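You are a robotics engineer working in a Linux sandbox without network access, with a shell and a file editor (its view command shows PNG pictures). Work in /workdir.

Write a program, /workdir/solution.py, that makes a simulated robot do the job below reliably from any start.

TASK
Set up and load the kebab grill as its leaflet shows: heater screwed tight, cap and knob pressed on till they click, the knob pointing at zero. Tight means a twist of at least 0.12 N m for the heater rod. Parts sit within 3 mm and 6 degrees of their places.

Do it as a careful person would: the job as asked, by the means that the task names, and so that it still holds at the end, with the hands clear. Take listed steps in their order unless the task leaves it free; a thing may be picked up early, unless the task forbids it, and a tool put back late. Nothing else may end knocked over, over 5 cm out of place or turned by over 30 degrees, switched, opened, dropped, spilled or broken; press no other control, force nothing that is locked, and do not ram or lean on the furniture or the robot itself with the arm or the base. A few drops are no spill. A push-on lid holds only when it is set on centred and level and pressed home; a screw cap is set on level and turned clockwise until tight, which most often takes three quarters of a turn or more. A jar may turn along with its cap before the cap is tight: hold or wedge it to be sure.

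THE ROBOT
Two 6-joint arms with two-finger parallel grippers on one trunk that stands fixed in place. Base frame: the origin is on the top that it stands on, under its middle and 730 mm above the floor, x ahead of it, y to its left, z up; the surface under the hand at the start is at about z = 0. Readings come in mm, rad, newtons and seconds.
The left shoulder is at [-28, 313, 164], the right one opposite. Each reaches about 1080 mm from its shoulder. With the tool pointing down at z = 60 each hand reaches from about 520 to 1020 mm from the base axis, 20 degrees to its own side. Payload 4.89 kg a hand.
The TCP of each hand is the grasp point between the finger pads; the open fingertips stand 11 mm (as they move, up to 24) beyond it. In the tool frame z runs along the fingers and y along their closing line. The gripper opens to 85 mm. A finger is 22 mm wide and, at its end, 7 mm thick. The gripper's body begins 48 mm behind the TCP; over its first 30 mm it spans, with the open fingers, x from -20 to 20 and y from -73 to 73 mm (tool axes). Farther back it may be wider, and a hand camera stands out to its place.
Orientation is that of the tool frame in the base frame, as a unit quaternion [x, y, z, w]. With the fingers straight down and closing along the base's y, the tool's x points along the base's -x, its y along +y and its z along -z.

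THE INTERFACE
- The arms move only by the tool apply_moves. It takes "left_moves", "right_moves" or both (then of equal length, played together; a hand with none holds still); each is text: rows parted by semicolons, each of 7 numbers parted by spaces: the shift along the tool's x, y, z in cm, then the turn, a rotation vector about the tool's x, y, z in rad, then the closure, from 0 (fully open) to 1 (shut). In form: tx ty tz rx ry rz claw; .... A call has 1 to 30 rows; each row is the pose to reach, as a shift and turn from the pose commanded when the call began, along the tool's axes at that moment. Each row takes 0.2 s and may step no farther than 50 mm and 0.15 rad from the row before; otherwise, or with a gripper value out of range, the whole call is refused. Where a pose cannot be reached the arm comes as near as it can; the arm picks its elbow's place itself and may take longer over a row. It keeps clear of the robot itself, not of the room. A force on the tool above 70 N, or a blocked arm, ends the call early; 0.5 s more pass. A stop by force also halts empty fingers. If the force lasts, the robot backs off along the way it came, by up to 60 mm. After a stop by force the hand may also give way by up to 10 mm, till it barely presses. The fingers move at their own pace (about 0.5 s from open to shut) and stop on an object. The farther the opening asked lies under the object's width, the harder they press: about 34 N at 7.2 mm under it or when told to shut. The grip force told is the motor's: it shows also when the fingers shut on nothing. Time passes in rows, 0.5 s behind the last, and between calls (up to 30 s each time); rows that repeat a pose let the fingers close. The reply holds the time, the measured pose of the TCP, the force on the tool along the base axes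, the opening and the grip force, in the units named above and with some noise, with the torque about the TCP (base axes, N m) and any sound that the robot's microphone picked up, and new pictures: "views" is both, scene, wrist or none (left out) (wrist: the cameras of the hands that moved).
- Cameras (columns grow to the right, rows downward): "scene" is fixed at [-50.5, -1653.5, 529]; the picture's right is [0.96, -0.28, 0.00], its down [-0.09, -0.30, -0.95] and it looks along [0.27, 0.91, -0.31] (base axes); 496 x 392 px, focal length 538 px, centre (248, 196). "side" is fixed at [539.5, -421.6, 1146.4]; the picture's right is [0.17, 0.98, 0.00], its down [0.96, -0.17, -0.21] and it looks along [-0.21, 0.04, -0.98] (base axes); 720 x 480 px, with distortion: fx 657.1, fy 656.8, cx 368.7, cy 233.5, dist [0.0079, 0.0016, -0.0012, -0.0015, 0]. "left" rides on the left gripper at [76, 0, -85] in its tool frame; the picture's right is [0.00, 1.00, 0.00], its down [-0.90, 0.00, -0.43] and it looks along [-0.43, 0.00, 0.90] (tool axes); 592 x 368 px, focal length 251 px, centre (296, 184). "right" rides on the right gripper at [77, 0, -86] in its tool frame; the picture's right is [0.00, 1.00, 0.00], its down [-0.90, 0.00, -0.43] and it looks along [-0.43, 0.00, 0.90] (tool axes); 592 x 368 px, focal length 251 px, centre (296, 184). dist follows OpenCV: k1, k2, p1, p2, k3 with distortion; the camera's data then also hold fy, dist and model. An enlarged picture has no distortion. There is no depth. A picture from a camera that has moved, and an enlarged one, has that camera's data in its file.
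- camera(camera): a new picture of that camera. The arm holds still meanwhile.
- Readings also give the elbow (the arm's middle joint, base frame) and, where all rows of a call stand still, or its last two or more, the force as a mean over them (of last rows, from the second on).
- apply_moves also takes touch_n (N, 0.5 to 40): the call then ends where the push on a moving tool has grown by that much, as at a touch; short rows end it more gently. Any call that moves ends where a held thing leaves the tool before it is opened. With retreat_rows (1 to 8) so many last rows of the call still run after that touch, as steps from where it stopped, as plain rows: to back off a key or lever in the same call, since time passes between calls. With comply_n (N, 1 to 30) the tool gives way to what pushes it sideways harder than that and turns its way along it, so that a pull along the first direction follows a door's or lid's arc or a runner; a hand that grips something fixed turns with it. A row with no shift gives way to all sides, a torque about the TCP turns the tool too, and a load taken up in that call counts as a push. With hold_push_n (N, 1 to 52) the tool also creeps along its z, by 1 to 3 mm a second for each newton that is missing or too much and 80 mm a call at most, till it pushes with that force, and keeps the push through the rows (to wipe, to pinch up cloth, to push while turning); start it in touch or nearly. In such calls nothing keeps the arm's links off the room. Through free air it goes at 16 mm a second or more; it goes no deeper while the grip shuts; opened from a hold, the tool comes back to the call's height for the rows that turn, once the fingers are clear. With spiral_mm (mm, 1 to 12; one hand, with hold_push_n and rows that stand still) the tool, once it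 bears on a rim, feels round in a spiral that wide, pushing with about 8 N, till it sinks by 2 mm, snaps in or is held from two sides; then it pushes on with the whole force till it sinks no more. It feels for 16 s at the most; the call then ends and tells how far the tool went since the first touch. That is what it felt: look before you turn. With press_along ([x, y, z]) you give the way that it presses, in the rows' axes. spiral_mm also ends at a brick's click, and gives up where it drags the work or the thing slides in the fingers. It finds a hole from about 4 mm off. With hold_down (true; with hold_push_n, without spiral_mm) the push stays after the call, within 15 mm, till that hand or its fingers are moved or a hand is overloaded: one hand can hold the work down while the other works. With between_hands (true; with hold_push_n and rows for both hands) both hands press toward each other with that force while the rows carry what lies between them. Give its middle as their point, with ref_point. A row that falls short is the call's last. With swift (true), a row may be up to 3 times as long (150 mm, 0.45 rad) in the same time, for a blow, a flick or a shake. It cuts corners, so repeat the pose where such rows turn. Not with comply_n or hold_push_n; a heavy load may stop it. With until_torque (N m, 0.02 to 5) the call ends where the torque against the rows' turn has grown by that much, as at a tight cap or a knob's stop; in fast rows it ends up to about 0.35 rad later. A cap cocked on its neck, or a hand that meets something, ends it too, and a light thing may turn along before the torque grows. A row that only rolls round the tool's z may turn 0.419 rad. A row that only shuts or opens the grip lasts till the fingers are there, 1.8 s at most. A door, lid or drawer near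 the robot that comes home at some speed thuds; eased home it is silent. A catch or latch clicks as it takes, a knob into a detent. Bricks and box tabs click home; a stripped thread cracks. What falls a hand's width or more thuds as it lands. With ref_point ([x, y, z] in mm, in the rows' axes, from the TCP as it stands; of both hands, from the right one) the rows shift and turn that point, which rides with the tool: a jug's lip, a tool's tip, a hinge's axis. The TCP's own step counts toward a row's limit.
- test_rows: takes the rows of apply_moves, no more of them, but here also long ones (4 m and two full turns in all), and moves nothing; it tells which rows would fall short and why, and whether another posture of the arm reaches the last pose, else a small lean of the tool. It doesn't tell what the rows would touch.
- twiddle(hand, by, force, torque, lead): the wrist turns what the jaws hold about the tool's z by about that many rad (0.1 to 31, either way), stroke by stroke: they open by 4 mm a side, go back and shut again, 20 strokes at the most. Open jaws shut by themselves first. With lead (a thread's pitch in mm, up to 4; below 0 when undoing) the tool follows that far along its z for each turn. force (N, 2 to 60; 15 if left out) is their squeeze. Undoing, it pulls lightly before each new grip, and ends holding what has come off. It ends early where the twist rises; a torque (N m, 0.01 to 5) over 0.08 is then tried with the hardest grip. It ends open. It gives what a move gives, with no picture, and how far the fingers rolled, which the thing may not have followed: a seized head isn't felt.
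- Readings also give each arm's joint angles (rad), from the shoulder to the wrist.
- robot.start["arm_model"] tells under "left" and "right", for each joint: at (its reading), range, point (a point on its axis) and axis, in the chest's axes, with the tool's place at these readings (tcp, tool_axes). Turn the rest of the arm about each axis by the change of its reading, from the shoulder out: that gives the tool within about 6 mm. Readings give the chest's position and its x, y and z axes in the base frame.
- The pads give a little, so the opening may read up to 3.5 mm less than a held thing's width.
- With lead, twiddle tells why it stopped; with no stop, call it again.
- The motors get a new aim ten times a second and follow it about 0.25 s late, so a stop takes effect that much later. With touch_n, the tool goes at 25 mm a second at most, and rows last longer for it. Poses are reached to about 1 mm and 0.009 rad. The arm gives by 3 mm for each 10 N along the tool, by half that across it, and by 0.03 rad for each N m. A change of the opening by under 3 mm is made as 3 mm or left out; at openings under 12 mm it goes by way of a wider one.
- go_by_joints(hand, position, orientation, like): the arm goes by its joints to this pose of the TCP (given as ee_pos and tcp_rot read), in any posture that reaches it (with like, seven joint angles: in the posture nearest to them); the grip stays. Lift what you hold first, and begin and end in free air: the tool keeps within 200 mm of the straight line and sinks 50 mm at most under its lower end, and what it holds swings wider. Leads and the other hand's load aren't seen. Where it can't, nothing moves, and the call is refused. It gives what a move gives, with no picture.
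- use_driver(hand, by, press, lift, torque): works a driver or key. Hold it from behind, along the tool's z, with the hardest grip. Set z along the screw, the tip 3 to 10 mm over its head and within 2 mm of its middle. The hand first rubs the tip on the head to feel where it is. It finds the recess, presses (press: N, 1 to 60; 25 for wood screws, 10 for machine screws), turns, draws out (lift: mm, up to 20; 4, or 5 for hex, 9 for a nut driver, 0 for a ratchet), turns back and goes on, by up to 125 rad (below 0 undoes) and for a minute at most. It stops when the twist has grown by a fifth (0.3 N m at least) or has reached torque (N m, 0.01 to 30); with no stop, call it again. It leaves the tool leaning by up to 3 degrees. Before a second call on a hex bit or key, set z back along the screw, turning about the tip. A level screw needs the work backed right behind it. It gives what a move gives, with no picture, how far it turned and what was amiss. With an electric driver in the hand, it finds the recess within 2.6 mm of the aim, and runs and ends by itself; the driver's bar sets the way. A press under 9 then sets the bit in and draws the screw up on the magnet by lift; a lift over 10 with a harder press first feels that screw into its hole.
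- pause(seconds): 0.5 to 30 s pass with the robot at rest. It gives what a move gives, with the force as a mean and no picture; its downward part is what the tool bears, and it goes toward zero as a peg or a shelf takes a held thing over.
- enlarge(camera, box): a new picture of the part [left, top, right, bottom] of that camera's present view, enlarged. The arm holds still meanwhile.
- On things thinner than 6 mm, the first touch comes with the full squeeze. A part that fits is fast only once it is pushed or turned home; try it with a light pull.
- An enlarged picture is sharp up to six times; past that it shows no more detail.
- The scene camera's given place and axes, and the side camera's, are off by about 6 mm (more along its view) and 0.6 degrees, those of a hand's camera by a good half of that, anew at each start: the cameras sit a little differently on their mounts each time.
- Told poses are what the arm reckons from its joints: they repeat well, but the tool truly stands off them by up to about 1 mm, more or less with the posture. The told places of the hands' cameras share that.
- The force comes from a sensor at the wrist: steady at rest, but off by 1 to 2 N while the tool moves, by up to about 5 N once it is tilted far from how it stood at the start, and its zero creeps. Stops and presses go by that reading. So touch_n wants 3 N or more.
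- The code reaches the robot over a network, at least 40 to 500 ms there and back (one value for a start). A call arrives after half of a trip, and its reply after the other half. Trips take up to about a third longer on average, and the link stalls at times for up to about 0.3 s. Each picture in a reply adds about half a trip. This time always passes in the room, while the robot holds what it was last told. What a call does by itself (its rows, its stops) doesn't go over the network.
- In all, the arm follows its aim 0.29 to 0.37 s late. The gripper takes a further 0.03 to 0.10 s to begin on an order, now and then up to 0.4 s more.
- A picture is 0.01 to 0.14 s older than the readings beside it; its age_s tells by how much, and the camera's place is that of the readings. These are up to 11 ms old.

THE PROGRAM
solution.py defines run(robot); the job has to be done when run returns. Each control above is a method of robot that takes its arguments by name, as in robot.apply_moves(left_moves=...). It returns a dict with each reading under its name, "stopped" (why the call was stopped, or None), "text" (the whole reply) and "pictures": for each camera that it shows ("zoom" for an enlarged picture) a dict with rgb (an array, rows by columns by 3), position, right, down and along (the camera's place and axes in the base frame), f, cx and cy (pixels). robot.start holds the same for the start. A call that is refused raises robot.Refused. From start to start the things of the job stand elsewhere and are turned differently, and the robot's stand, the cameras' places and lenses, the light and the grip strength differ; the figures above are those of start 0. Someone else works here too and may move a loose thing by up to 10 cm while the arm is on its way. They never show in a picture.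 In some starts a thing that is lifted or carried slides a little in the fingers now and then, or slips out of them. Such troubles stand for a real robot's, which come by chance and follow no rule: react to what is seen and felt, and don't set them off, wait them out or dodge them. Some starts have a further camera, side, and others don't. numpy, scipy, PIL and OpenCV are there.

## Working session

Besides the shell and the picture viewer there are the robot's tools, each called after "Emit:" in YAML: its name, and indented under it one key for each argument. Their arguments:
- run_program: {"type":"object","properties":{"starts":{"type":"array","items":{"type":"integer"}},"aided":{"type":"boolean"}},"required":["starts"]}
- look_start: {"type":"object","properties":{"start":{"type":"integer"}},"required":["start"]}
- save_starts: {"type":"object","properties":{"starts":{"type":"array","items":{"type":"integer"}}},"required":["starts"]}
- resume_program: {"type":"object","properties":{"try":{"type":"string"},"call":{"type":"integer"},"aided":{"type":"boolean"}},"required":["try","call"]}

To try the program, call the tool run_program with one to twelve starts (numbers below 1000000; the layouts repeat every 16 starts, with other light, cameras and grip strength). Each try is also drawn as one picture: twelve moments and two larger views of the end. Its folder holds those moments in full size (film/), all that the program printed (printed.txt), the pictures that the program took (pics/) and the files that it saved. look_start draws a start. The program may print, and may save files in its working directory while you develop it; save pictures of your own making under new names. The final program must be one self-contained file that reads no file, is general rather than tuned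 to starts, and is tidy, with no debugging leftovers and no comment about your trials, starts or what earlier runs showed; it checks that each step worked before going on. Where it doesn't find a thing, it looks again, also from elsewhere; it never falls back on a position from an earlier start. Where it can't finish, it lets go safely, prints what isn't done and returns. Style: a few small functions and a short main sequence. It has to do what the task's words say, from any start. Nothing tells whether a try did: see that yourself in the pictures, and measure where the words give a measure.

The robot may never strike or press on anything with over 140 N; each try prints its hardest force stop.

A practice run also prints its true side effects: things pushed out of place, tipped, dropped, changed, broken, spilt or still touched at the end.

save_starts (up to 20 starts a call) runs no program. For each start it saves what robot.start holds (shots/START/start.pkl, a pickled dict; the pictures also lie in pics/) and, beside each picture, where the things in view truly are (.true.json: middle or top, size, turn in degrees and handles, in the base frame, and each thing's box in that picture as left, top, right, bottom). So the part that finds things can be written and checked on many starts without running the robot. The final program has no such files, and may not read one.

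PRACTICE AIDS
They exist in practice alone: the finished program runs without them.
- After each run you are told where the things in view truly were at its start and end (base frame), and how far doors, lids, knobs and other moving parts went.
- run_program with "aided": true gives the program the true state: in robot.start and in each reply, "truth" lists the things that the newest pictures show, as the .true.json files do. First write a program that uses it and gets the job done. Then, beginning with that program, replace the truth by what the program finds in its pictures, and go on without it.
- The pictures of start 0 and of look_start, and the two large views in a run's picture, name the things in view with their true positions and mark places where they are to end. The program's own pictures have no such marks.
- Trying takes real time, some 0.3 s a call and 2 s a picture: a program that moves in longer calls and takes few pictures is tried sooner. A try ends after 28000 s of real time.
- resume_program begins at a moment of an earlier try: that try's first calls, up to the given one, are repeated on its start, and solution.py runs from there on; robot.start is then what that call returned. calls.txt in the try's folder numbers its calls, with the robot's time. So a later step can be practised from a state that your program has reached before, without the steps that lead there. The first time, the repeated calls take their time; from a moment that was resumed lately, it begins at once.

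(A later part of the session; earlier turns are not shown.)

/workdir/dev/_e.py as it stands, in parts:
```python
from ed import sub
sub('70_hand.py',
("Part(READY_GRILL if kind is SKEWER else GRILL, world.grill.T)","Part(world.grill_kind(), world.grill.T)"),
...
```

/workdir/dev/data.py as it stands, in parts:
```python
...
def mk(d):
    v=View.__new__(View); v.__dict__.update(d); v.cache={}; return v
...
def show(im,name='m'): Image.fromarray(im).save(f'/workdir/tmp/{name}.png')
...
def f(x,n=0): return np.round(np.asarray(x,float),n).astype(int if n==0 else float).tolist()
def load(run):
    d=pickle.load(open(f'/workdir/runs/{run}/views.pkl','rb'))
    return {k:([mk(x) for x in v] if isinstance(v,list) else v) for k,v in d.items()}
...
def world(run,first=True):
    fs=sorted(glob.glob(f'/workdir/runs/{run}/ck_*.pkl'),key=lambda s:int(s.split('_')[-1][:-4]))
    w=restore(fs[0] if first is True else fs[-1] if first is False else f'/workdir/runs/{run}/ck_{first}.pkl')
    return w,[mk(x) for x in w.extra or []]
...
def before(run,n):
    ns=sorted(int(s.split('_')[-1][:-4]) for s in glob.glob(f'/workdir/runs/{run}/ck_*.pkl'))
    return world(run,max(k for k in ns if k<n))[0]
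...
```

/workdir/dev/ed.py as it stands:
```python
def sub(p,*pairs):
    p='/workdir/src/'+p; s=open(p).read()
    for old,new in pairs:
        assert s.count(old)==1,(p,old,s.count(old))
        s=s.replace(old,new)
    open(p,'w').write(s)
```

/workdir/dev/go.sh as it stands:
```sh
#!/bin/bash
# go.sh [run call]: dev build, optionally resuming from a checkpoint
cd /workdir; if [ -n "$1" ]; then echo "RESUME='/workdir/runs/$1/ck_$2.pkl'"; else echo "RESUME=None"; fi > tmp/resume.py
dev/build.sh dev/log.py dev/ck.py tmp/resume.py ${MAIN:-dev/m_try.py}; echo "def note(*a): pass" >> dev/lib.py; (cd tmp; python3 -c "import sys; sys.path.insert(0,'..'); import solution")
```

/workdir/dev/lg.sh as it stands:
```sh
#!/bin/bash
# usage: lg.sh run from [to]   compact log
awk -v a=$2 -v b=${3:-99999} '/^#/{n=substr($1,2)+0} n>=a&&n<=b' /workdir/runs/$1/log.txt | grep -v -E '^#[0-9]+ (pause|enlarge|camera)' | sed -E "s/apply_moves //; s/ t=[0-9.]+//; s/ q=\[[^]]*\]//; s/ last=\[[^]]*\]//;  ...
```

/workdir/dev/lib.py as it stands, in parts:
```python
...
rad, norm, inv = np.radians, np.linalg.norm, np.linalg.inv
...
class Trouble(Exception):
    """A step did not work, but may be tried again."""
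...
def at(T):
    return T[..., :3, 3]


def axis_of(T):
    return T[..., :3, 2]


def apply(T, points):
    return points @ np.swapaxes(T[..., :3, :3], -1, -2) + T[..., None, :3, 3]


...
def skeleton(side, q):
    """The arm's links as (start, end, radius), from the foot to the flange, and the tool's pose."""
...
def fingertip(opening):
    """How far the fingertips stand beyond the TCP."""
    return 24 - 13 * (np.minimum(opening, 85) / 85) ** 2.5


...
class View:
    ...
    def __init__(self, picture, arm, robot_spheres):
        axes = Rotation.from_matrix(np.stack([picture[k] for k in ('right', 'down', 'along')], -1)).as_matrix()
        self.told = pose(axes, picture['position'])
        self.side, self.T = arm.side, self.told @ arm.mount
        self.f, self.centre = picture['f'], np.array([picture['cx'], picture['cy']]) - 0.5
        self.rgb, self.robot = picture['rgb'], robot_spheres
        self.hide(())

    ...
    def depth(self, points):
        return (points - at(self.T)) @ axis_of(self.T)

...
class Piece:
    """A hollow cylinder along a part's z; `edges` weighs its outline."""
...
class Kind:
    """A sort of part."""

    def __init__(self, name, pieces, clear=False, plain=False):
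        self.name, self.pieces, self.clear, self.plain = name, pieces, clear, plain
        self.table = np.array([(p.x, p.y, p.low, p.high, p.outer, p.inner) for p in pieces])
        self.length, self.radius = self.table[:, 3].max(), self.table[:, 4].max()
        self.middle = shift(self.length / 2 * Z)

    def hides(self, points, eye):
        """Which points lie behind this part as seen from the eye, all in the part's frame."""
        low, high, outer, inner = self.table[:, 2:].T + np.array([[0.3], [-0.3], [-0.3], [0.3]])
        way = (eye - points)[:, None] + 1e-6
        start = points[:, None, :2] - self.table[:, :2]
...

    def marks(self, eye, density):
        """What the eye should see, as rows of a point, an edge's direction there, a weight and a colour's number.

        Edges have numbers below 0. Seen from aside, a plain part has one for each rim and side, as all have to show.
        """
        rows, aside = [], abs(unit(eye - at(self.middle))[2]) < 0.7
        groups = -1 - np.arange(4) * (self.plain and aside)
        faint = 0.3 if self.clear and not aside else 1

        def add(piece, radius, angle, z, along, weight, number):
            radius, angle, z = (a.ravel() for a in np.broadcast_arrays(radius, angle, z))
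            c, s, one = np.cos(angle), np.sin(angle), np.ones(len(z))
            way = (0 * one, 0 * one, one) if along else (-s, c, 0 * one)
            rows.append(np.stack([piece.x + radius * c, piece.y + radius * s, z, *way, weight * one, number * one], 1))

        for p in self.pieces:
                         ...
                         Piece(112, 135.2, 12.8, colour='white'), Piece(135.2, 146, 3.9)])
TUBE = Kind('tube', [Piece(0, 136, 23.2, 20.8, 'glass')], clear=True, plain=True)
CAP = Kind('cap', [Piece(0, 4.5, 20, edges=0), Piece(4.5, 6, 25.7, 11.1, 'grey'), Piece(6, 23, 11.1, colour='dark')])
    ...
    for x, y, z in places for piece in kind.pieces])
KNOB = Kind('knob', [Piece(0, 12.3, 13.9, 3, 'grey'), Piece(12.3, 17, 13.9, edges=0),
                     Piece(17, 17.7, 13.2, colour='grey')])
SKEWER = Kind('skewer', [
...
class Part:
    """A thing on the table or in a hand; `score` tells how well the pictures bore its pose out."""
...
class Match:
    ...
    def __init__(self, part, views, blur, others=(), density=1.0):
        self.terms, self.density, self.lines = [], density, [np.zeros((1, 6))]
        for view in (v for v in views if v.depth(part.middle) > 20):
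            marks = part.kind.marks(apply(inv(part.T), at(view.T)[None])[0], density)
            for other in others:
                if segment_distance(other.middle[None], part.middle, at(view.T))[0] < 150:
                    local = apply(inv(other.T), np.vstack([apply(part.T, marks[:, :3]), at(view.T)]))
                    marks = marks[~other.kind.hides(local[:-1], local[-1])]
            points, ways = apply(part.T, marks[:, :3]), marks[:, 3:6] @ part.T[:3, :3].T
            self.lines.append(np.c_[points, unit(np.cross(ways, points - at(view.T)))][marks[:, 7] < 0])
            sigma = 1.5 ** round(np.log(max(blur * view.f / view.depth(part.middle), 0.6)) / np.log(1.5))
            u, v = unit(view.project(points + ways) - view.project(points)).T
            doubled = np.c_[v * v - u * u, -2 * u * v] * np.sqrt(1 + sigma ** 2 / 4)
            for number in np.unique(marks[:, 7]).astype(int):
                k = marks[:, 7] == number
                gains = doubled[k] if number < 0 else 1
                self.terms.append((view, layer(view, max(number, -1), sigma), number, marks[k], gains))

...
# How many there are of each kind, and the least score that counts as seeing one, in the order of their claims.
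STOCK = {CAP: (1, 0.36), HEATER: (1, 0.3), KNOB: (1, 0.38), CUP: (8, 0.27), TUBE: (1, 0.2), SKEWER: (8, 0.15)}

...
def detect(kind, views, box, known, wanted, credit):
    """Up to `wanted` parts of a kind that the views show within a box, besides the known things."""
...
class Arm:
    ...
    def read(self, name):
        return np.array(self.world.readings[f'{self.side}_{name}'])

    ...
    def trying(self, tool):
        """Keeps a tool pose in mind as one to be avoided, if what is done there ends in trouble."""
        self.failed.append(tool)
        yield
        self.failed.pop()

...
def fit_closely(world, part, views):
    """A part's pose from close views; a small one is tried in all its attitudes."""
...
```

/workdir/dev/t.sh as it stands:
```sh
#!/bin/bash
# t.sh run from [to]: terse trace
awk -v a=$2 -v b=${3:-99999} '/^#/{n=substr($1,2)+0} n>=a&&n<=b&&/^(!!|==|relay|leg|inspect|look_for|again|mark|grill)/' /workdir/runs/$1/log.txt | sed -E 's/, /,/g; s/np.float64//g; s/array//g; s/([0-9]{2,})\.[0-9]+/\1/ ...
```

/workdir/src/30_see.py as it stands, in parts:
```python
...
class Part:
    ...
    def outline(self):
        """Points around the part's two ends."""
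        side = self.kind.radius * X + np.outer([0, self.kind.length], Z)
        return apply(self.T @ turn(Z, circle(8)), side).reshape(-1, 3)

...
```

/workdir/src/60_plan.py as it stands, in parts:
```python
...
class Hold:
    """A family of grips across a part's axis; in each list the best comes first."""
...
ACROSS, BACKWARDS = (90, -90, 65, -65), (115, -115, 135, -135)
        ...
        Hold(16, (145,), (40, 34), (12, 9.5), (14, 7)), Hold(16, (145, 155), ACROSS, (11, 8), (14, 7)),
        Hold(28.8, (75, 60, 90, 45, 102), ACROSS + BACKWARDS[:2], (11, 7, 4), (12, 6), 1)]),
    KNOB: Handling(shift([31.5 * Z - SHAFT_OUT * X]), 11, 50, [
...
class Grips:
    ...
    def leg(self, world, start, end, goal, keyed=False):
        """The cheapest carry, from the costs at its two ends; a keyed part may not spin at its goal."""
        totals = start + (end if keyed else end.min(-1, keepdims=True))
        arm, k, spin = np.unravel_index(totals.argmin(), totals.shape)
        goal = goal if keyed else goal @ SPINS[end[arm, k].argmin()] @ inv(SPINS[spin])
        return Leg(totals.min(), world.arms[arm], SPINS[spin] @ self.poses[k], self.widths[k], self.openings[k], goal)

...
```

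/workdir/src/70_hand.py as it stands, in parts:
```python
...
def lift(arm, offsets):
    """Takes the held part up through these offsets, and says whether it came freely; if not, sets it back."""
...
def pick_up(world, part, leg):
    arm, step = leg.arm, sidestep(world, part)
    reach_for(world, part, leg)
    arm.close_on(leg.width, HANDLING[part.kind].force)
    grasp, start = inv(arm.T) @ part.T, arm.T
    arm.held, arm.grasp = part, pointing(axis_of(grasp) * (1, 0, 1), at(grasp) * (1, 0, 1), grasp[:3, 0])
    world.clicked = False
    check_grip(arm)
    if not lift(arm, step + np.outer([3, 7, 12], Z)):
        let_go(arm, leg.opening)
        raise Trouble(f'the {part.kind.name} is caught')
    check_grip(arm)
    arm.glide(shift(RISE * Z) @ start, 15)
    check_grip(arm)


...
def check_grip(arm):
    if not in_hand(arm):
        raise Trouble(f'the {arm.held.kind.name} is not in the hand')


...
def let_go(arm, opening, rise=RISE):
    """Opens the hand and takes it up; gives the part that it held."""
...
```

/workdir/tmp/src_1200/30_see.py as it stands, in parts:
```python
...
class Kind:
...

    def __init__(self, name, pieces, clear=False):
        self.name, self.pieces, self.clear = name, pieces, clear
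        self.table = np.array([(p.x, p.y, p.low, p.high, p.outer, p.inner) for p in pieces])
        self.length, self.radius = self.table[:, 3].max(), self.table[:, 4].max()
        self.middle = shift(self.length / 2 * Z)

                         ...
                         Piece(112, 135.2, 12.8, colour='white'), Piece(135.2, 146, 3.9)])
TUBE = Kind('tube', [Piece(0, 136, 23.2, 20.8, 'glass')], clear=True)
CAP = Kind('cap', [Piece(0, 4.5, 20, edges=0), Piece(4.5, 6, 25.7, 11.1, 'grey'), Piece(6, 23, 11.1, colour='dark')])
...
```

```bash
cd /workdir/dev; python3 - <<'E'
from ed import sub
sub('30_see.py',
("""    def __init__(self, name, pieces, clear=False, plain=False):
        self.name, self.pieces, self.clear, self.plain = name, pieces, clear, plain
""","""    def __init__(self, name, pieces, clear=False):
        self.name, self.pieces, self.clear = name, pieces, clear
"""),
("    def marks(self, eye, density):","    def marks(self, eye, density, strict=False):"),
("""Seen from aside, a plain part has one for each rim and side, as all have to show.""","""If strict and seen from aside, each rim and side has its own, as all have to show."""),
("groups = -1 - np.arange(4) * (self.plain and aside)","groups = -1 - np.arange(4) * (strict and aside)"),
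("'glass')], clear=True, plain=True)","'glass')], clear=True)"),
("""        for view in (v for v in views if v.depth(part.middle) > 20):
            marks = part.kind.marks(apply(inv(part.T), at(view.T)[None])[0], density)
""","""        strict = part.kind.clear or part.kind is KNOB and not part.upright
        for view in (v for v in views if v.depth(part.middle) > 20):
            marks = part.kind.marks(apply(inv(part.T), at(view.T)[None])[0], density, strict)
"""),
("""KNOB = Kind('knob', [Piece(0, 12.3, 13.9, 3, 'grey'), Piece(12.3, 17, 13.9, edges=0),
                     Piece(17, 17.7, 13.2, colour='grey')])""",
"""KNOB = Kind('knob', [Piece(0, 17.3, 13.8, 3, 'steel', edges=5), Piece(16.9, 17.7, 12, colour='steel', edges=0)])"""))
sub('35_detect.py',("KNOB: (1, 0.38)","KNOB: (1, 0.35)"))
E
./go.sh; cat > _a.py <<'E'
from data import *
import lib
data=pickle.load(open('/workdir/tmp/knobs.pkl','rb'))
real=[0,1,2,30,31,32,33,34,38,46,47,62,63,64]; stand=[3,4,9,21,25,37,41,43,45]; fake=list(range(48,62))
for group in (real,stand,fake):
    row=[];ds=[]
    for k in group:
        run,t,ns,T,s,vs=data[k]; vs=[mk(v) for v in vs]
        w=before(run,ns[0][0]); w.parts=[p for p in w.parts if p.kind.name!='knob']
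        fit=fit_closely(w,Part(KNOB,T),vs); row.append(fit.score); ds.append((k,round(norm(fit.middle-Part(KNOB,T).middle),1),round(axis_of(fit.T)@axis_of(T),2)))
    print('  ',np.array(row)); print(' '.join(f'{a}:{b},{c}' for a,b,c in ds))
# searches
for k in (62,63,64,48,50,52,54,56,58,60):
    run,t,ns,T,s,vs=data[k]; vs=[mk(v) for v in vs]; w=before(run,ns[0][0]); w.parts=[p for p in w.parts if p.kind.name!='knob']
    mid=at(T)[:2]
    fs=detect(KNOB,vs,mid+[[-190],[190]],w.parts,1,lambda p:1)
    print(k,f(at(T)),[(f(p.middle),f(axis_of(p.T),2),round(p.score,2)) for p in fs])
E
time python3 _a.py
```

```text
   [0.61 0.55 0.5  0.64 0.54 0.69 0.48 0.5  0.56 0.68 0.52 0.41 0.42 0.51]
0:1.4,1.0 1:0.1,1.0 2:0.3,1.0 30:4.6,-0.17 31:5.2,0.0 32:0.4,-1.0 33:4.0,1.0 34:0.1,1.0 38:0.2,1.0 46:0.2,1.0 47:0.1,1.0 62:0.7,1.0 63:5.4,0.0 64:1.4,1.0
   [0.99 0.6  0.59 0.72 0.59 0.97 0.62 0.75 0.82]
3:0.1,1.0 4:2.5,0.97 9:2.9,0.96 21:0.2,1.0 25:0.2,1.0 37:3.2,1.0 41:1.9,0.96 43:4.4,0.99 45:0.1,1.0
   [0.15 0.26 0.18 0.07 0.32 0.23 0.17 0.08 0.14 0.15 0.41 0.24 0.19 0.32]
48:18.2,-0.02 49:0.2,1.0 50:31.9,0.03 51:19.8,-0.05 52:16.4,-0.16 53:5.6,-0.09 54:7.5,-0.09 55:6.9,0.05 56:7.2,0.01 57:25.4,-0.26 58:5.5,-0.02 59:40.6,0.0 60:18.8,0.03 61:17.5,0.01
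62 [393, 210, 24] [([398, 210, 9], [-0.1, 0.03, 0.99], np.float64(0.4))]
63 [393, 210, 24] [([397, 214, 19], [0.5, 0.86, -0.1], np.float64(0.37))]
64 [393, 210, 24] [([397, 216, 24], [0.46, 0.89, -0.07], np.float64(0.46))]
48 [426, -463, 12] []
50 [431, -463, 17] []
52 [528, -237, 21] []
54 [261, -600, 7] []
56 [204, -653, 16] [([388, -501, 19], [-0.27, -0.06, 0.96], np.float64(0.39))]
58 [377, -535, 22] []
60 [411, -463, 10] []
real	1m5.156s
user	1m14.441s
sys	0m1.127s
```

```bash
cd /workdir/dev; python3 - <<'E'
from ed import sub
sub('30_see.py',
('''    """A sort of part."""

    def __init__(self, name, pieces, clear=False):
        self.name, self.pieces, self.clear = name, pieces, clear
''','''    """A sort of part; a shiny one hardly shows its sides and its foot when it is seen end on."""

    def __init__(self, name, pieces, clear=False, shiny=False):
        self.name, self.pieces, self.clear, self.shiny = name, pieces, clear, shiny
'''),
("faint = 0.3 if self.clear and not aside else 1","faint = 0.3 if self.shiny and not aside else 1"),
("'glass')], clear=True)","'glass')], clear=True, shiny=True)"),
("strict = part.kind.clear or part.kind is KNOB and not part.upright","strict = part.kind.clear or part.kind.shiny and not part.upright"),
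("""KNOB = Kind('knob', [Piece(0, 17.3, 13.8, 3, 'steel', edges=5), Piece(16.9, 17.7, 12, colour='steel', edges=0)])""",
"""KNOB = Kind('knob', [Piece(0, 17.3, 13.8, 3, 'steel', 5), Piece(16.9, 17.7, 12, 0, 'steel', 0)], shiny=True)"""))
E
./go.sh; cat > _a.py <<'E'
from data import *
import lib
lib.note=lambda *a: a[0]=='  rest' and L.append(a[1:3])
data=pickle.load(open('/workdir/tmp/knobs.pkl','rb'))
real=[0,1,2,30,31,32,33,34,38,46,47,62,63,64]; stand=[k for k in range(48) if k not in real]; fake=list(range(48,62))
for group in (real,stand,fake):
    row=[];ds=[]
    for k in group:
        L=[]
        run,t,ns,T,s,vs=data[k]; vs=[mk(v) for v in vs]
        w=before(run,ns[0][0]); w.parts=[p for p in w.parts if p.kind.name!='knob']
        fit=fit_closely(w,Part(KNOB,T),vs); row.append(fit.score); ds.append((k,round(norm(fit.middle-Part(KNOB,T).middle),1),round(axis_of(fit.T)@axis_of(T),2),f(L[0][1]/L[0][0],2)))
    print('  ',np.array(row)); print(' '.join(f'{a}:{b},{c},{d}' for a,b,c,d in ds))
E
time python3 _a.py
```

```text
   [0.61 0.55 0.5  0.64 0.54 0.69 0.48 0.5  0.56 0.68 0.52 0.41 0.42 0.51]
0:1.4,1.0,0.91 1:0.1,1.0,1.04 2:0.3,1.0,0.95 30:4.6,-0.17,0.82 31:5.2,0.0,0.86 32:0.4,-1.0,0.94 33:4.0,1.0,0.88 34:0.1,1.0,0.99 38:0.2,1.0,0.96 46:0.2,1.0,0.94 47:0.1,1.0,0.95 62:0.7,1.0,0.98 63:5.3,0.0,1.0 64:1.4,1.0,0.97
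   [0.99 0.68 0.6  0.93 0.82 0.82 0.67 0.57 0.79 0.76 0.66 0.68 0.69 0.77 0.66 0.65 0.66 0.74 0.71 0.69 0.71 0.64 0.63 0.67 0.62 0.58 0.68 0.92 0.72 0.96 0.98
 0.94 0.62 0.94 0.75 0.89 0.84]
3:0.1,1.0,0.91 4:0.3,1.0,0.89 5:1.5,0.99,0.88 6:0.1,1.0,0.92 7:10.0,1.0,0.92 8:10.0,1.0,0.92 9:0.5,1.0,1.02 10:0.5,1.0,0.99 11:0.5,1.0,0.88 12:3.3,0.96,0.85 13:3.0,0.96,0.86 14:4.5,0.96,0.89 15:4.0,0.99,0.83 16:0.4,1.0,0.94 17:1.6,0.98,0.81 18:0.3,1.0,0.86 19:1.5,0.99,0.82 20:2.9,0.95,0.86 21:0.8,1.0,0.92 22:0.7,1.0,0.89 23:0.4,1.0,0.93 24:2.2,0.99,0.77 25:0.4,1.0,0.88 26:2.2,0.99,0.77 27:1.9,0.99,0.8 28:1.2,0.99,0.86 29:1.5,0.99,0.82 35:0.1,1.0,0.93 36:0.3,1.0,0.92 37:4.5,1.0,0.89 39:0.0,1.0,0.95 40:0.1,1.0,0.98 41:6.5,0.87,1.04 42:0.1,1.0,0.92 43:5.9,0.99,0.98 44:0.1,1.0,0.95 45:0.1,1.0,0.93
   [0.16 0.28 0.11 0.06 0.32 0.22 0.13 0.06 0.07 0.13 0.33 0.19 0.23 0.24]
48:12.0,0.05,0.81 49:1.3,-1.0,1.24 50:32.5,-0.39,0.98 51:11.0,0.85,1.22 52:16.2,-0.16,0.92 53:5.6,-0.09,0.7 54:9.3,-0.09,1.5 55:14.2,0.0,1.03 56:12.8,-0.06,0.96 57:23.9,-0.26,0.41 58:5.6,-0.02,0.72 59:34.4,0.12,0.75 60:21.8,0.04,0.81 61:12.5,0.0,1.18
real	1m24.246s
user	1m37.774s
sys	0m1.059s
```

```bash
cd /workdir/dev; python3 - <<'E'
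from ed import sub
sub('30_see.py',
('''    """A sort of part; a shiny one hardly shows its sides and its foot when it is seen end on."""

    def __init__(self, name, pieces, clear=False, shiny=False):
        self.name, self.pieces, self.clear, self.shiny = name, pieces, clear, shiny
''','''    """A sort of part; a plain one is known by little more than its outline."""

    def __init__(self, name, pieces, clear=False, plain=False):
        self.name, self.pieces, self.clear, self.plain = name, pieces, clear, plain
'''),
("    def marks(self, eye, density, strict=False):","    def marks(self, eye, density):"),
("""If strict and seen from aside, each rim and side has its own, as all have to show.""","""Seen from aside, a plain part has one for each rim and side, as all have to show."""),
("(strict and aside)","(self.plain and aside)"),
("faint = 0.3 if self.shiny and not aside else 1","faint = 0.3 if self.clear and not aside else 1"),
("clear=True, shiny=True)","clear=True, plain=True)"),
("        strict = part.kind.clear or part.kind.shiny and not part.upright\n","        kind = LYING_KNOB if part.kind is KNOB and abs(part.T[2, 2]) < 0.6 else part.kind\n"),
("marks = part.kind.marks(apply(inv(part.T), at(view.T)[None])[0], density, strict)","marks = kind.marks(apply(inv(part.T), at(view.T)[None])[0], density)"),
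("""KNOB = Kind('knob', [Piece(0, 17.3, 13.8, 3, 'steel', 5), Piece(16.9, 17.7, 12, 0, 'steel', 0)], shiny=True)""",
"""KNOB = Kind('knob', [Piece(0, 12.3, 13.9, 3, 'grey'), Piece(12.3, 17, 13.9, edges=0),
                     Piece(17, 17.7, 13.2, colour='grey')])
LYING_KNOB = Kind('knob on its side', [Piece(0, 17.4, 13.8, colour='steel', edges=6)], plain=True)"""))
E
./go.sh; cat >> _a.py <<'E'
for k in (62,63,64,48,50,52,54,56,58,60):
    run,t,ns,T,s,vs=data[k]; vs=[mk(v) for v in vs]; w=before(run,ns[0][0]); w.parts=[p for p in w.parts if p.kind.name!='knob']
    mid=at(T)[:2]
    fs=detect(KNOB,vs,mid+[[-190],[190]],w.parts,1,lambda p:1)
    print(k,f(at(T)),[(f(p.middle),f(axis_of(p.T),2),round(p.score,2)) for p in fs])
E
time python3 _a.py
```

```text
   [0.63 0.58 0.51 0.67 0.55 0.74 0.51 0.51 0.58 0.7  0.54 0.43 0.43 0.53]
0:1.5,-1.0,0.91 1:0.1,1.0,0.99 2:0.2,1.0,0.94 30:4.5,0.17,0.78 31:5.4,0.0,0.83 32:0.2,-1.0,0.97 33:6.0,0.98,0.92 34:0.1,1.0,1.0 38:0.3,-1.0,0.95 46:0.1,1.0,0.93 47:0.0,1.0,0.94 62:0.7,1.0,0.97 63:0.8,1.0,0.99 64:1.3,1.0,0.97
   [0.88 0.53 0.52 0.87 0.66 0.74 0.54 0.57 0.67 0.7  0.64 0.66 0.56 0.64 0.57 0.55 0.63 0.68 0.56 0.52 0.57 0.52 0.51 0.51 0.53 0.52 0.56 0.74 0.55 0.84 0.81
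 0.78 0.6  0.79 0.61 0.82 0.85]
3:0.0,1.0,0.99 4:0.0,1.0,0.99 5:0.0,1.0,1.0 6:0.0,1.0,1.0 7:0.0,1.0,1.0 8:0.0,1.0,0.98 9:0.0,1.0,1.08 10:0.0,1.0,1.02 11:0.0,1.0,1.01 12:0.0,1.0,1.02 13:0.0,1.0,1.0 14:0.0,1.0,1.0 15:0.0,1.0,0.98 16:0.0,1.0,1.0 17:0.0,1.0,0.96 18:0.0,1.0,1.12 19:0.0,1.0,0.99 20:0.0,1.0,1.02 21:0.0,1.0,0.99 22:0.0,1.0,0.99 23:0.0,1.0,0.98 24:0.0,1.0,1.05 25:0.0,1.0,1.02 26:0.0,1.0,1.02 27:0.0,1.0,0.99 28:0.0,1.0,1.0 29:0.0,1.0,0.98 35:0.0,1.0,0.99 36:0.0,1.0,1.0 37:0.3,1.0,0.81 39:0.0,1.0,1.0 40:0.0,1.0,0.99 41:0.0,1.0,1.03 42:0.0,1.0,1.0 43:4.4,0.99,0.98 44:0.0,1.0,0.99 45:0.0,1.0,1.0
   [0.1  0.23 0.08 0.05 0.27 0.18 0.11 0.06 0.12 0.2  0.32 0.2  0.19 0.2 ]
48:9.2,0.05,0.87 49:0.1,1.0,1.07 50:10.1,0.04,0.91 51:10.7,0.85,1.09 52:11.7,-0.0,0.93 53:5.7,-0.09,0.77 54:7.4,-0.09,1.29 55:8.3,0.05,1.02 56:7.4,0.01,0.93 57:25.3,-0.26,0.66 58:8.0,-0.42,0.83 59:41.5,0.06,0.84 60:23.1,0.04,0.71 61:26.3,0.06,0.62
62 [393, 210, 24] [([397, 214, 20], [0.51, 0.85, -0.13], np.float64(0.39))]
63 [393, 210, 24] [([397, 214, 19], [0.5, 0.86, -0.11], np.float64(0.39))]
64 [393, 210, 24] [([397, 215, 24], [0.46, 0.89, -0.08], np.float64(0.48))]
48 [426, -463, 12] []
50 [431, -463, 17] []
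52 [528, -237, 21] []
54 [261, -600, 7] []
56 [204, -653, 16] []
58 [377, -535, 22] []
60 [411, -463, 10] []
real	1m48.379s
user	2m4.077s
sys	0m1.099s
```

```bash
cd /workdir; grep -n "skewer0\|broken" runs/048_start112/printed.txt | head -3; W=2200 dev/t.sh 048_start112 430 1100; grep -n "def sub" -A12 dev/ed.py; cat dev/c.sh
```

```text
== cup 5 449 1168;i cup [316,-101,10] [0,0,1] 0.8;leg 1.9 left [0.2,0,-0.9] 66;== cup 4 479 1232;i cup [240,-100,10] [0,0,1] 0.7;leg 4 right [0,-0.2,-0.9] 66;== cup 3 512 1294;i cup [40,-206,0] [0,0,1] 0.7;leg 2.2 left [-0.2,0.2,-0.9] 66;== cup 2 544 1380;i cup [218,-24,10] [0,0,1] 0.6;leg 5.1 right [0,-0.2,-0.9] 66;== cup 1 576 1434;i cup [481,47,0] [0,0,1] 0.7;leg 4.1 right [0.2,0,-0.9] 66;!! 596 the cup is not in the hand;== cup 1 596 1470;grill 0.4 [-0.3,0.2,0] -0.5;look_for cup [481,46,0] [(([551., 96.,  2.]),([-0.1,-0.3 , 0.9]),(0.4))];i cup [549,91,0] [0,0,1] 0.6;leg 4.2 right [0.2,0,-0.9] 66;== cup 0 638 1555;i sk [287,-529,38] [0.5,-0.8,-0.1] 0.4;INF;relay 7.6 right [-0.8,0.2,-0.4] [85,-269,14] [0.5,0.8,0];i sk [84,-271,14] [0.4,0.8,0] 0.4;leg 1.8 right [-0.6,0,-0.7] 30;!! 685 the right arm was held up: stopped in row 8 (right hand): the held thing left the tool; the commanded pose is now the measured one;== sk 8 685 1646;grill 0.5 [0.5,2.2,0] -1.3;look_for sk [225,-207,0] [(([ 177.,-257.,  21.]),([0.7 ,0.7,0]),(0.3))];i sk [422,-671,14] [0.5,0.8,0] 0.4;INF;relay 6.8 right [-1,0,0] [627,-55,14] [-0.8,-0.5,0];i sk [626,-57,14] [-0.8,-0.5,0] 0.4;leg 2.4 left [-0.6,0,-0.7] 30;== sk 7 764 1791;i sk [105,-483,14] [0.4,-0.9,0] 0.4;INF;relay 10 right [-0.8,0.2,-0.4] [85,-237,14] [0.5,0.8,0];i sk [84,-232,14] [0.5,0.8,0] 0.4;leg 2.7 right [-0.6,0,-0.7] 30;== sk 6 823 1907;i sk [403,-770,14] [-0.5,0.8,0] 0.4;INF;relay 6.8 right [-0.9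,-0.2,0] [627,-144,14] [-0.8,0.5,0];i sk [625,-140,14] [-0.8,0.5,0] 0.3;leg 3.2 right [-0.6,0,-0.7] 30;== sk 5 882 2015;i sk [175,-255,24] [0.7,0.7,0] 0.4;leg 2.2 right [-0.6,0,-0.7] 30;== sk 4 913 2073;i sk [93,-727,7.2] [0.8,0.5,0.1] 0.4;INF;relay 5.5 right [-0.8,-0.5,0] [235,-267,24] [0.5,0.8,0];i sk [235,-268,24] [0.5,0.8,0] 0.5;leg 1.9 right [-0.6,0,-0.7] 30;== sk 3 966 2166;i sk [81,-819,14] [0.6,0.7,0] 0.4;INF;relay 15 right [-0.9,0,0.4] [444,-622,14] [-0.5,-0.8,0];!! 983 the sk is not in the hand;== sk 3 983 2207;grill 0.4 [-0.1,-0.5,0] 0;look_for sk [142,-754,0] [(([  82.,-819.,  17.]),([0.6,0.7,0]),(0.2))];i sk [81,-819,14] [0.6,0.7,0] 0.3;INF;relay 10 right [-1,0,0] [474,-592,14] [-0.5,-0.8,0];!! 1010 the sk is not in the 

1:def sub(p,*pairs):
2-    p='/workdir/src/'+p; s=open(p).read()
3-    for old,new in pairs:
4-        assert s.count(old)==1,(p,old,s.count(old))
5-        s=s.replace(old,new)
6-    open(p,'w').write(s)
#!/bin/bash
W=${W:-600} /workdir/dev/lg.sh "$@" | sed -E "s/,'press_along': \[[^]]*\]//; s/\{'touch_n': ([0-9]+)\}/T\1/; s/the force on the tool changed.*/TOUCH/; s/; the commanded pose.*//; s/stopped in row ([0-9]+) \([a-z ]*\)/stop\1/; s/ hardest press of base.*//" | cut -c1-${C:-190}
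```

```bash
cd /workdir; W=3000 dev/c.sh 048_start112 976 984; grep -n "^#98[0-3] " runs/048_start112/log.txt | cut -c1-420
```

```text
#976 right  rows=23 p=[129.0,-768.0,111.6] F=[2.1,0.2,2.0] M=[-0.13,0.35,0.08] o=40.8 g=0.0
check skewer 0.34 [0.1,0.25,0.0]
#979 right T6 rows=12 p=[129.2,-767.9,56.1] F=[1.7,-0.2,1.9] M=[-0.08,0.29,0.08] o=40.8 g=0.0
#980 right T4 rows=10 p=[129.9,-767.7,35.9] F=[1.2,-0.5,1.9] M=[-0.04,0.24,0.08] o=40.8 g=0.1
#981 right  rows=1 p=[129.9,-767.7,35.9] F=[1.0,-0.5,2.1] M=[-0.04,0.22,0.08] o=33.9 g=0.0
#982 right  rows=1 p=[129.9,-767.7,36.0] F=[1.2,-0.6,2.2] M=[-0.03,0.24,0.09] o=30.7 g=0.3
#983 right  rows=1 p=[129.8,-768.0,36.6] F=[1.1,-0.8,3.2] M=[0.01,0.22,0.1] o=23.2 g=40.4
!! 983 the skewer is not in the hand
== skewer 3 983 2207
#984 right  rows=1 p=[129.8,-768.0,36.5] F=[1.2,-0.5,2.1] M=[-0.05,0.24,0.08] o=37.1 g=0.0
1283:#980 apply_moves right {'touch_n': 4} rows=10 last=[-0.82 0.05 1.81 -0.00 -0.00 -0.00 0.52] t=2589.0 p=[129.9, -767.7, 35.9] q=[-1.9, 0.11, 2.3, 2.01, 1.39, 0.4] F=[1.2, -0.5, 1.9] M=[-0.04, 0.24, 0.08] o=40.8 g=0.1 | 
1284:#981 apply_moves right  rows=1 last=[0.00 0.00 0.00 0.00 0.00 0.00 0.60] t=2590.4 p=[129.9, -767.7, 35.9] q=[-1.9, 0.11, 2.3, 2.01, 1.39, 0.4] F=[1.0, -0.5, 2.1] M=[-0.04, 0.22, 0.08] o=33.9 g=0.0 | 
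1285:#982 apply_moves right  rows=1 last=[0.00 0.00 0.00 0.00 0.00 0.00 0.64] t=2591.7 p=[129.9, -767.7, 36.0] q=[-1.9, 0.11, 2.3, 2.01, 1.39, 0.4] F=[1.2, -0.6, 2.2] M=[-0.03, 0.24, 0.09] o=30.7 g=0.3 | 
1286:#983 apply_moves right  rows=1 last=[0.00 0.00 0.00 0.00 0.00 0.00 0.70] t=2593.2 p=[129.8, -768.0, 36.6] q=[-1.9, 0.11, 2.3, 2.01, 1.39, 0.4] F=[1.1, -0.8, 3.2] M=[0.01, 0.22, 0.1] o=23.2 g=40.4 | 
```

```bash
cd /workdir/dev; cat > _a.py <<'E'
from data import *
import re
rows=[]
for lf in sorted(glob.glob('/workdir/runs/04*/log.txt')):
    run=lf.split('/')[-2]; L=open(lf).read().split('\n'); sk=None; prev=[]
    for i,l in enumerate(L):
        if m:=re.match(r'inspect skewer (\[.*?\]) (\[.*?\])',l): sk=np.array(eval(m[1])),np.array(eval(m[2]))
        elif l.startswith('inspect'): sk=None
        elif sk is not None and (m:=re.match(r'#(\d+) apply_moves (\w+)  rows=1 last=\[.* ([\d.]+)\] .* p=(\[.*?\]) q=(\[.*?\]) .* o=([\d.]+) g=([\d.]+)',l)):
            c=float(m[3])
            if prev and prev[-1]==(int(m[1])-1,0.64) and 0.67<c<0.73:
                T=skeleton(m[2],np.array(eval(m[5])))[1]; p=np.array(eval(m[4]))
                tip=p+axis_of(T)*(fingertip(28.8)-11)
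                nxt=' '.join(x[:40] for x in L[i+1:i+14] if x.startswith('!!'))
                rows.append((run[-7:],int(m[1]),round((tip-sk[0])@sk[1]),round(abs(T[2,1]),2),round(85*(1-c),1),float(m[6]),float(m[7]),nxt[:30]))
            prev.append((int(m[1]),c))
print(len(rows),len(glob.glob('/workdir/runs/04*/log.txt')))
for lev in (45,60,75,90,102):
    R=[r for r in rows if abs(r[2]-lev)<=6]
    print(lev,len(R),' '.join(f'{r[5]:.0f}/{r[6]:.0f}'+(f'r{r[3]}' if r[3]>0.25 else '')+('!' if r[7] else '') for r in R))
E
python3 _a.py; grep -h "^strength" ../runs/04[6-8]*/log.txt | awk '{printf "%s ",$2}'
```

```text
84 42
45 3 28/15r0.26 29/18 28/16
60 10 28/14 28/14 28/18r0.26 28/19r0.26 29/23r0.5 28/15r0.26 29/19 28/17 29/19 28/16
75 16 28/20 28/14r0.26 29/19 28/17r0.26 29/23 29/19 29/21 28/19r0.26 28/19 28/22 28/12 23/40! 28/25r0.27 29/19 29/20 29/18
90 43 28/14r0.26 28/11r0.27 29/24r0.26 29/24 29/24r0.49 29/11r0.26 29/24 29/23 29/21 28/12 28/16r0.26 29/16 28/22 28/13 29/20 29/19 29/19 29/16r0.26 29/17 28/17 28/16 28/19 28/16r0.26 28/15r0.26 29/18 28/16r0.26 29/24 29/24 28/16 28/19r0.26 26/0! 26/0r0.26! 26/0r0.26! 26/0r0.26! 26/0r0.26! 26/0r0.26! 26/0! 28/23r0.5 29/21 29/21 29/21 29/22 28/17
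102 3 29/19 29/25 28/12r0.26
19.5 20.3 37.7 37.7 39.0 38.7 32.5 33.2 34.1 30.5 35.5 34.6 36.0 35.6 23.0 24.9 32.4 33.7 34.7 43.9 29.7 31.5 21.3 19.6 48.3 52.1 37.1 32.8 43.5 41.4 27.6 27.3 32.1 32.0 37.5 39.6 
```

```bash
cd /workdir/dev; python3 - <<'E'
from ed import sub
sub('60_plan.py',("Hold(28.8, (75, 60, 90, 45, 102), ACROSS + BACKWARDS[:2], (11, 7, 4), (12, 6), 1)","Hold(30, (75, 60, 90, 45, 102), ACROSS + BACKWARDS[:2], (11, 7, 4), (11, 5), 4)"))
sub('70_hand.py',("""    world.clicked = False
    check_grip(arm)
    if not lift(arm, step + np.outer([3, 7, 12], Z)):
        let_go(arm, leg.opening)
        raise Trouble(f'the {part.kind.name} is caught')
    check_grip(arm)
""","""    world.clicked = False
    with arm.trying(part.T @ leg.grip):
        check_grip(arm)
        if not lift(arm, step + np.outer([3, 7, 12], Z)):
            let_go(arm, leg.opening)
            raise Trouble(f'the {part.kind.name} is caught')
        check_grip(arm)
"""))
E
./go.sh; cd ..; for r in 048_start114; do grep -n "^again\|^!!" runs/$r/log.txt | head; done; W=2500 dev/c.sh 048_start114 128 175
```

```text
141:again: the heater met something
149:again: the heater met something
157:again: the heater met something
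159:!! 134 the heater met something
350:!! 276 the cup is not in the hand
994:!! 751 the skewer is not in the hand
1258:!! 956 the right arm was held up: stopped in row 20 (right hand): the held thing left the tool; the commanded pose is now the measured one
1375:!! 1046 the right arm was held up: stopped in row 10 (right hand): the held thing left the tool; the commanded pose is now the measured one
  hand 0.22 [-0.48,-0.76,-0.02] [-0.16,0.09,0.02] * 0.26 [-1.1,-0.61,7.99] [-0.12,0.98,0.14] 
line_up heater grill 0.36 [0.04,0.0,0.0]
  twist False
#129 right T8 rows=3 p=[374.8,-394.6,213.6] F=[-3.1,-2.0,-1.5] M=[-0.02,-0.01,-0.03] o=25.5 g=49.7 | stop3: TOUCH
again: the heater met something
#130 right T10 rows=7 p=[375.4,-394.3,224.4] F=[0.3,0.1,-1.0] M=[-0.03,0.06,-0.04] o=25.5 g=50.1
  hand 0.2 [0.19,0.12,-0.01] [-0.07,-0.03,0.0] * 0.23 [2.2,0.24,6.61] [-0.1,-3.75,0.11] 
line_up heater grill 0.37 [-0.02,0.13,0.0]
  twist False
#133 right T8 rows=3 p=[375.0,-394.9,213.4] F=[-3.4,-2.0,-1.3] M=[-0.06,-0.07,-0.04] o=25.5 g=50.2 | stop3: TOUCH
again: the heater met something
#134 right T10 rows=7 p=[375.4,-394.5,224.0] F=[0.3,0.1,-0.4] M=[0.0,0.06,-0.03] o=25.5 g=50.0
!! 134 the heater met something
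== heater 1 134 370
#135 right  rows=4 p=[375.1,-394.4,274.7] F=[0.7,-0.1,-0.9] M=[0.0,0.11,-0.05] o=25.5 g=50.1
#136 right  rows=14 p=[339.3,-94.4,225.5] F=[0.7,0.1,-0.5] M=[-0.01,0.12,-0.03] o=25.5 g=49.2
#137 right T5 rows=12 p=[339.1,-94.7,168.1] F=[0.4,-0.1,-0.2] M=[0.0,0.08,-0.01] o=25.5 g=49.8
#138 right T3 rows=13 p=[339.2,-94.7,160.8] F=[0.0,-0.2,0.9] M=[-0.01,0.05,-0.01] o=25.5 g=49.6 | stop8: TOUCH
#139 right  rows=1 p=[339.2,-94.7,160.8] F=[0.3,-0.2,0.3] M=[0.0,0.05,-0.02] o=35.7 g=0.1
#140 right  rows=7 p=[338.4,-94.9,235.9] F=[0.5,-0.4,0.0] M=[0.04,0.08,-0.04] o=35.7 g=0.0
#141 right  rows=13 p=[420.4,-369.0,327.7] F=[0.9,0.2,-0.3] M=[-0.05,0.16,-0.06] o=35.7 g=0.0
#142 right  rows=1 p=[420.3,-368.8,327.6] F=[1.2,-0.1,0.0] M=[-0.01,0.19,-0.08] o=85.2 g=0.1
grill 0.43 [0.17,-0.35,0.0] -0.17
#145 right  rows=13 p=[358.9,-91.6,274.6] F=[1.0,0.3,0.4] M=[-0.05,0.17,-0.05] o=85.2 g=0.0
#148 right  rows=4 p=[360.3,-33.0,261.2] F=[1.2,0.0,0.2] M=[0.0,0.17,-0.06] o=85.2 g=0.0
  rest 0.64 0.63 9.38 [-0.0,-0.0,1.0]
inspect heater [339.96,-95.44,10.0] [0.0,0.0,1.0] 0.7 moved 10.94
leg 1.32 right [0.0,-0.0,-1.0] 41.6
#151 right  rows=1 p=[360.2,-32.7,261.1] F=[1.3,0.2,0.5] M=[-0.03,0.19,-0.07] o=41.1 g=0.1
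#152 right  rows=7 p=[340.3,-95.7,224.7] F=[0.7,-0.3,0.3] M=[0.04,0.12,-0.05] o=41.1 g=0.0
check heater 0.43 [-0.06,-0.51,0.0]
#155 right T6 rows=12 p=[339.8,-96.0,169.7] F=[0.7,0.0,0.5] M=[-0.02,0.13,-0.03] o=41.1 g=0.0
#156 right T4 rows=11 p=[339.9,-95.8,149.2] F=[0.7,0.3,0.6] M=[-0.05,0.1,-0.05] o=41.1 g=0.0
#157 right  rows=1 p=[339.9,-95.8,149.1] F=[0.8,0.0,0.7] M=[-0.02,0.11,-0.04] o=30.3 g=0.0
#158 right  rows=1 p=[339.9,-95.7,149.1] F=[0.6,0.2,0.6] M=[-0.02,0.1,-0.05] o=27.3 g=0.0
#159 right  rows=1 p=[339.9,-95.8,149.2] F=[0.8,0.0,0.7] M=[-0.06,0.09,-0.04] o=26.1 g=49.4
#160 right T10 rows=3 p=[339.5,-96.2,161.4] F=[0.8,-0.1,-0.8] M=[0.01,0.13,-0.03] o=26.1 g=50.2
#161 right  rows=5 p=[339.6,-95.8,224.1] F=[0.3,-0.4,-0.9] M=[0.05,0.05,-0.05] o=26.1 g=49.6
#162 right  rows=14 p=[376.4,-395.8,272.2] F=[0.6,-0.3,-1.0] M=[0.01,0.1,-0.05] o=26.1 g=49.9
#163 right  rows=4 p=[375.1,-396.1,223.1] F=[0.7,-0.6,-0.3] M=[0.04,0.12,-0.03] o=26.1 g=49.9
  hand 0.34 [-1.43,-0.85,-0.0] [-0.51,0.3,0.03] * 0.35 [-1.41,-0.92,-0.06] [-0.6,0.31,-0.01] 
line_up heater grill 0.32 [0.45,-0.36,0.0]
  twist False
#166 right T8 rows=3 p=[376.4,-394.3,208.4] F=[0.2,-0.4,-0.7] M=[0.06,0.04,-0.03] o=26.1 g=49.9
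#167 right T8 rows=1 p=[375.2,-394.9,208.0] F=[1.0,-0.1,-0.3] M=[0.02,0.16,-0.04] o=26.1 g=50.3
#168 right T8 rows=1 p=[376.0,-394.2,207.7] F=[0.5,-0.3,-0.2] M=[0.05,0.08,-0.03] o=26.1 g=49.6
#169 right T5 rows=6 p=[375.3,-395.1,202.0] F=[-1.8,0.1,-0.3] M=[0.11,0.12,-0.05] o=26.1 g=49.7 | stop6: TOUCH
gap 12.82
#170 right {'hold_push_n': 8} rows=2 p=[375.4,-395.0,202.0] F=[-5.7,-1.2,6.2] M=[0.07,0.07,-0.07] o=26.1 g=49.8
#171 right {'hold_push_n': 6} rows=5 p=[375.9,-394.9,201.4] F=[-2.8,-2.1,4.0] M=[0.15,0.46,-0.02] o=26.1 g=49.5
#172 right T6 rows=5 p=[375.7,-395.0,201.4] F=[0.0,-0.8,0.4] M=[0.12,0.32,-0.02] o=26.1 g=49.8 | stop5: TOUCH
pull 0.0
#173 right  rows=1 p=[375.8,-395.0,201.4] F=[-2.2,-3.0,1.0] M=[0.13,0.45,-0.08] o=26.1 g=49.4
#174 right  rows=1 p=[375.6,-395.1,201.4] F=[0.6,-0.4,0.4] M=[0.04,0.09,-0.06] o=41.7 g=0.0
#175 right  rows=7 p=[375.9,-394.2,261.8] F=[0.5,-0.6,0.0] M=[0.06,0.07,-0.04] o=41.7 g=0.2
```

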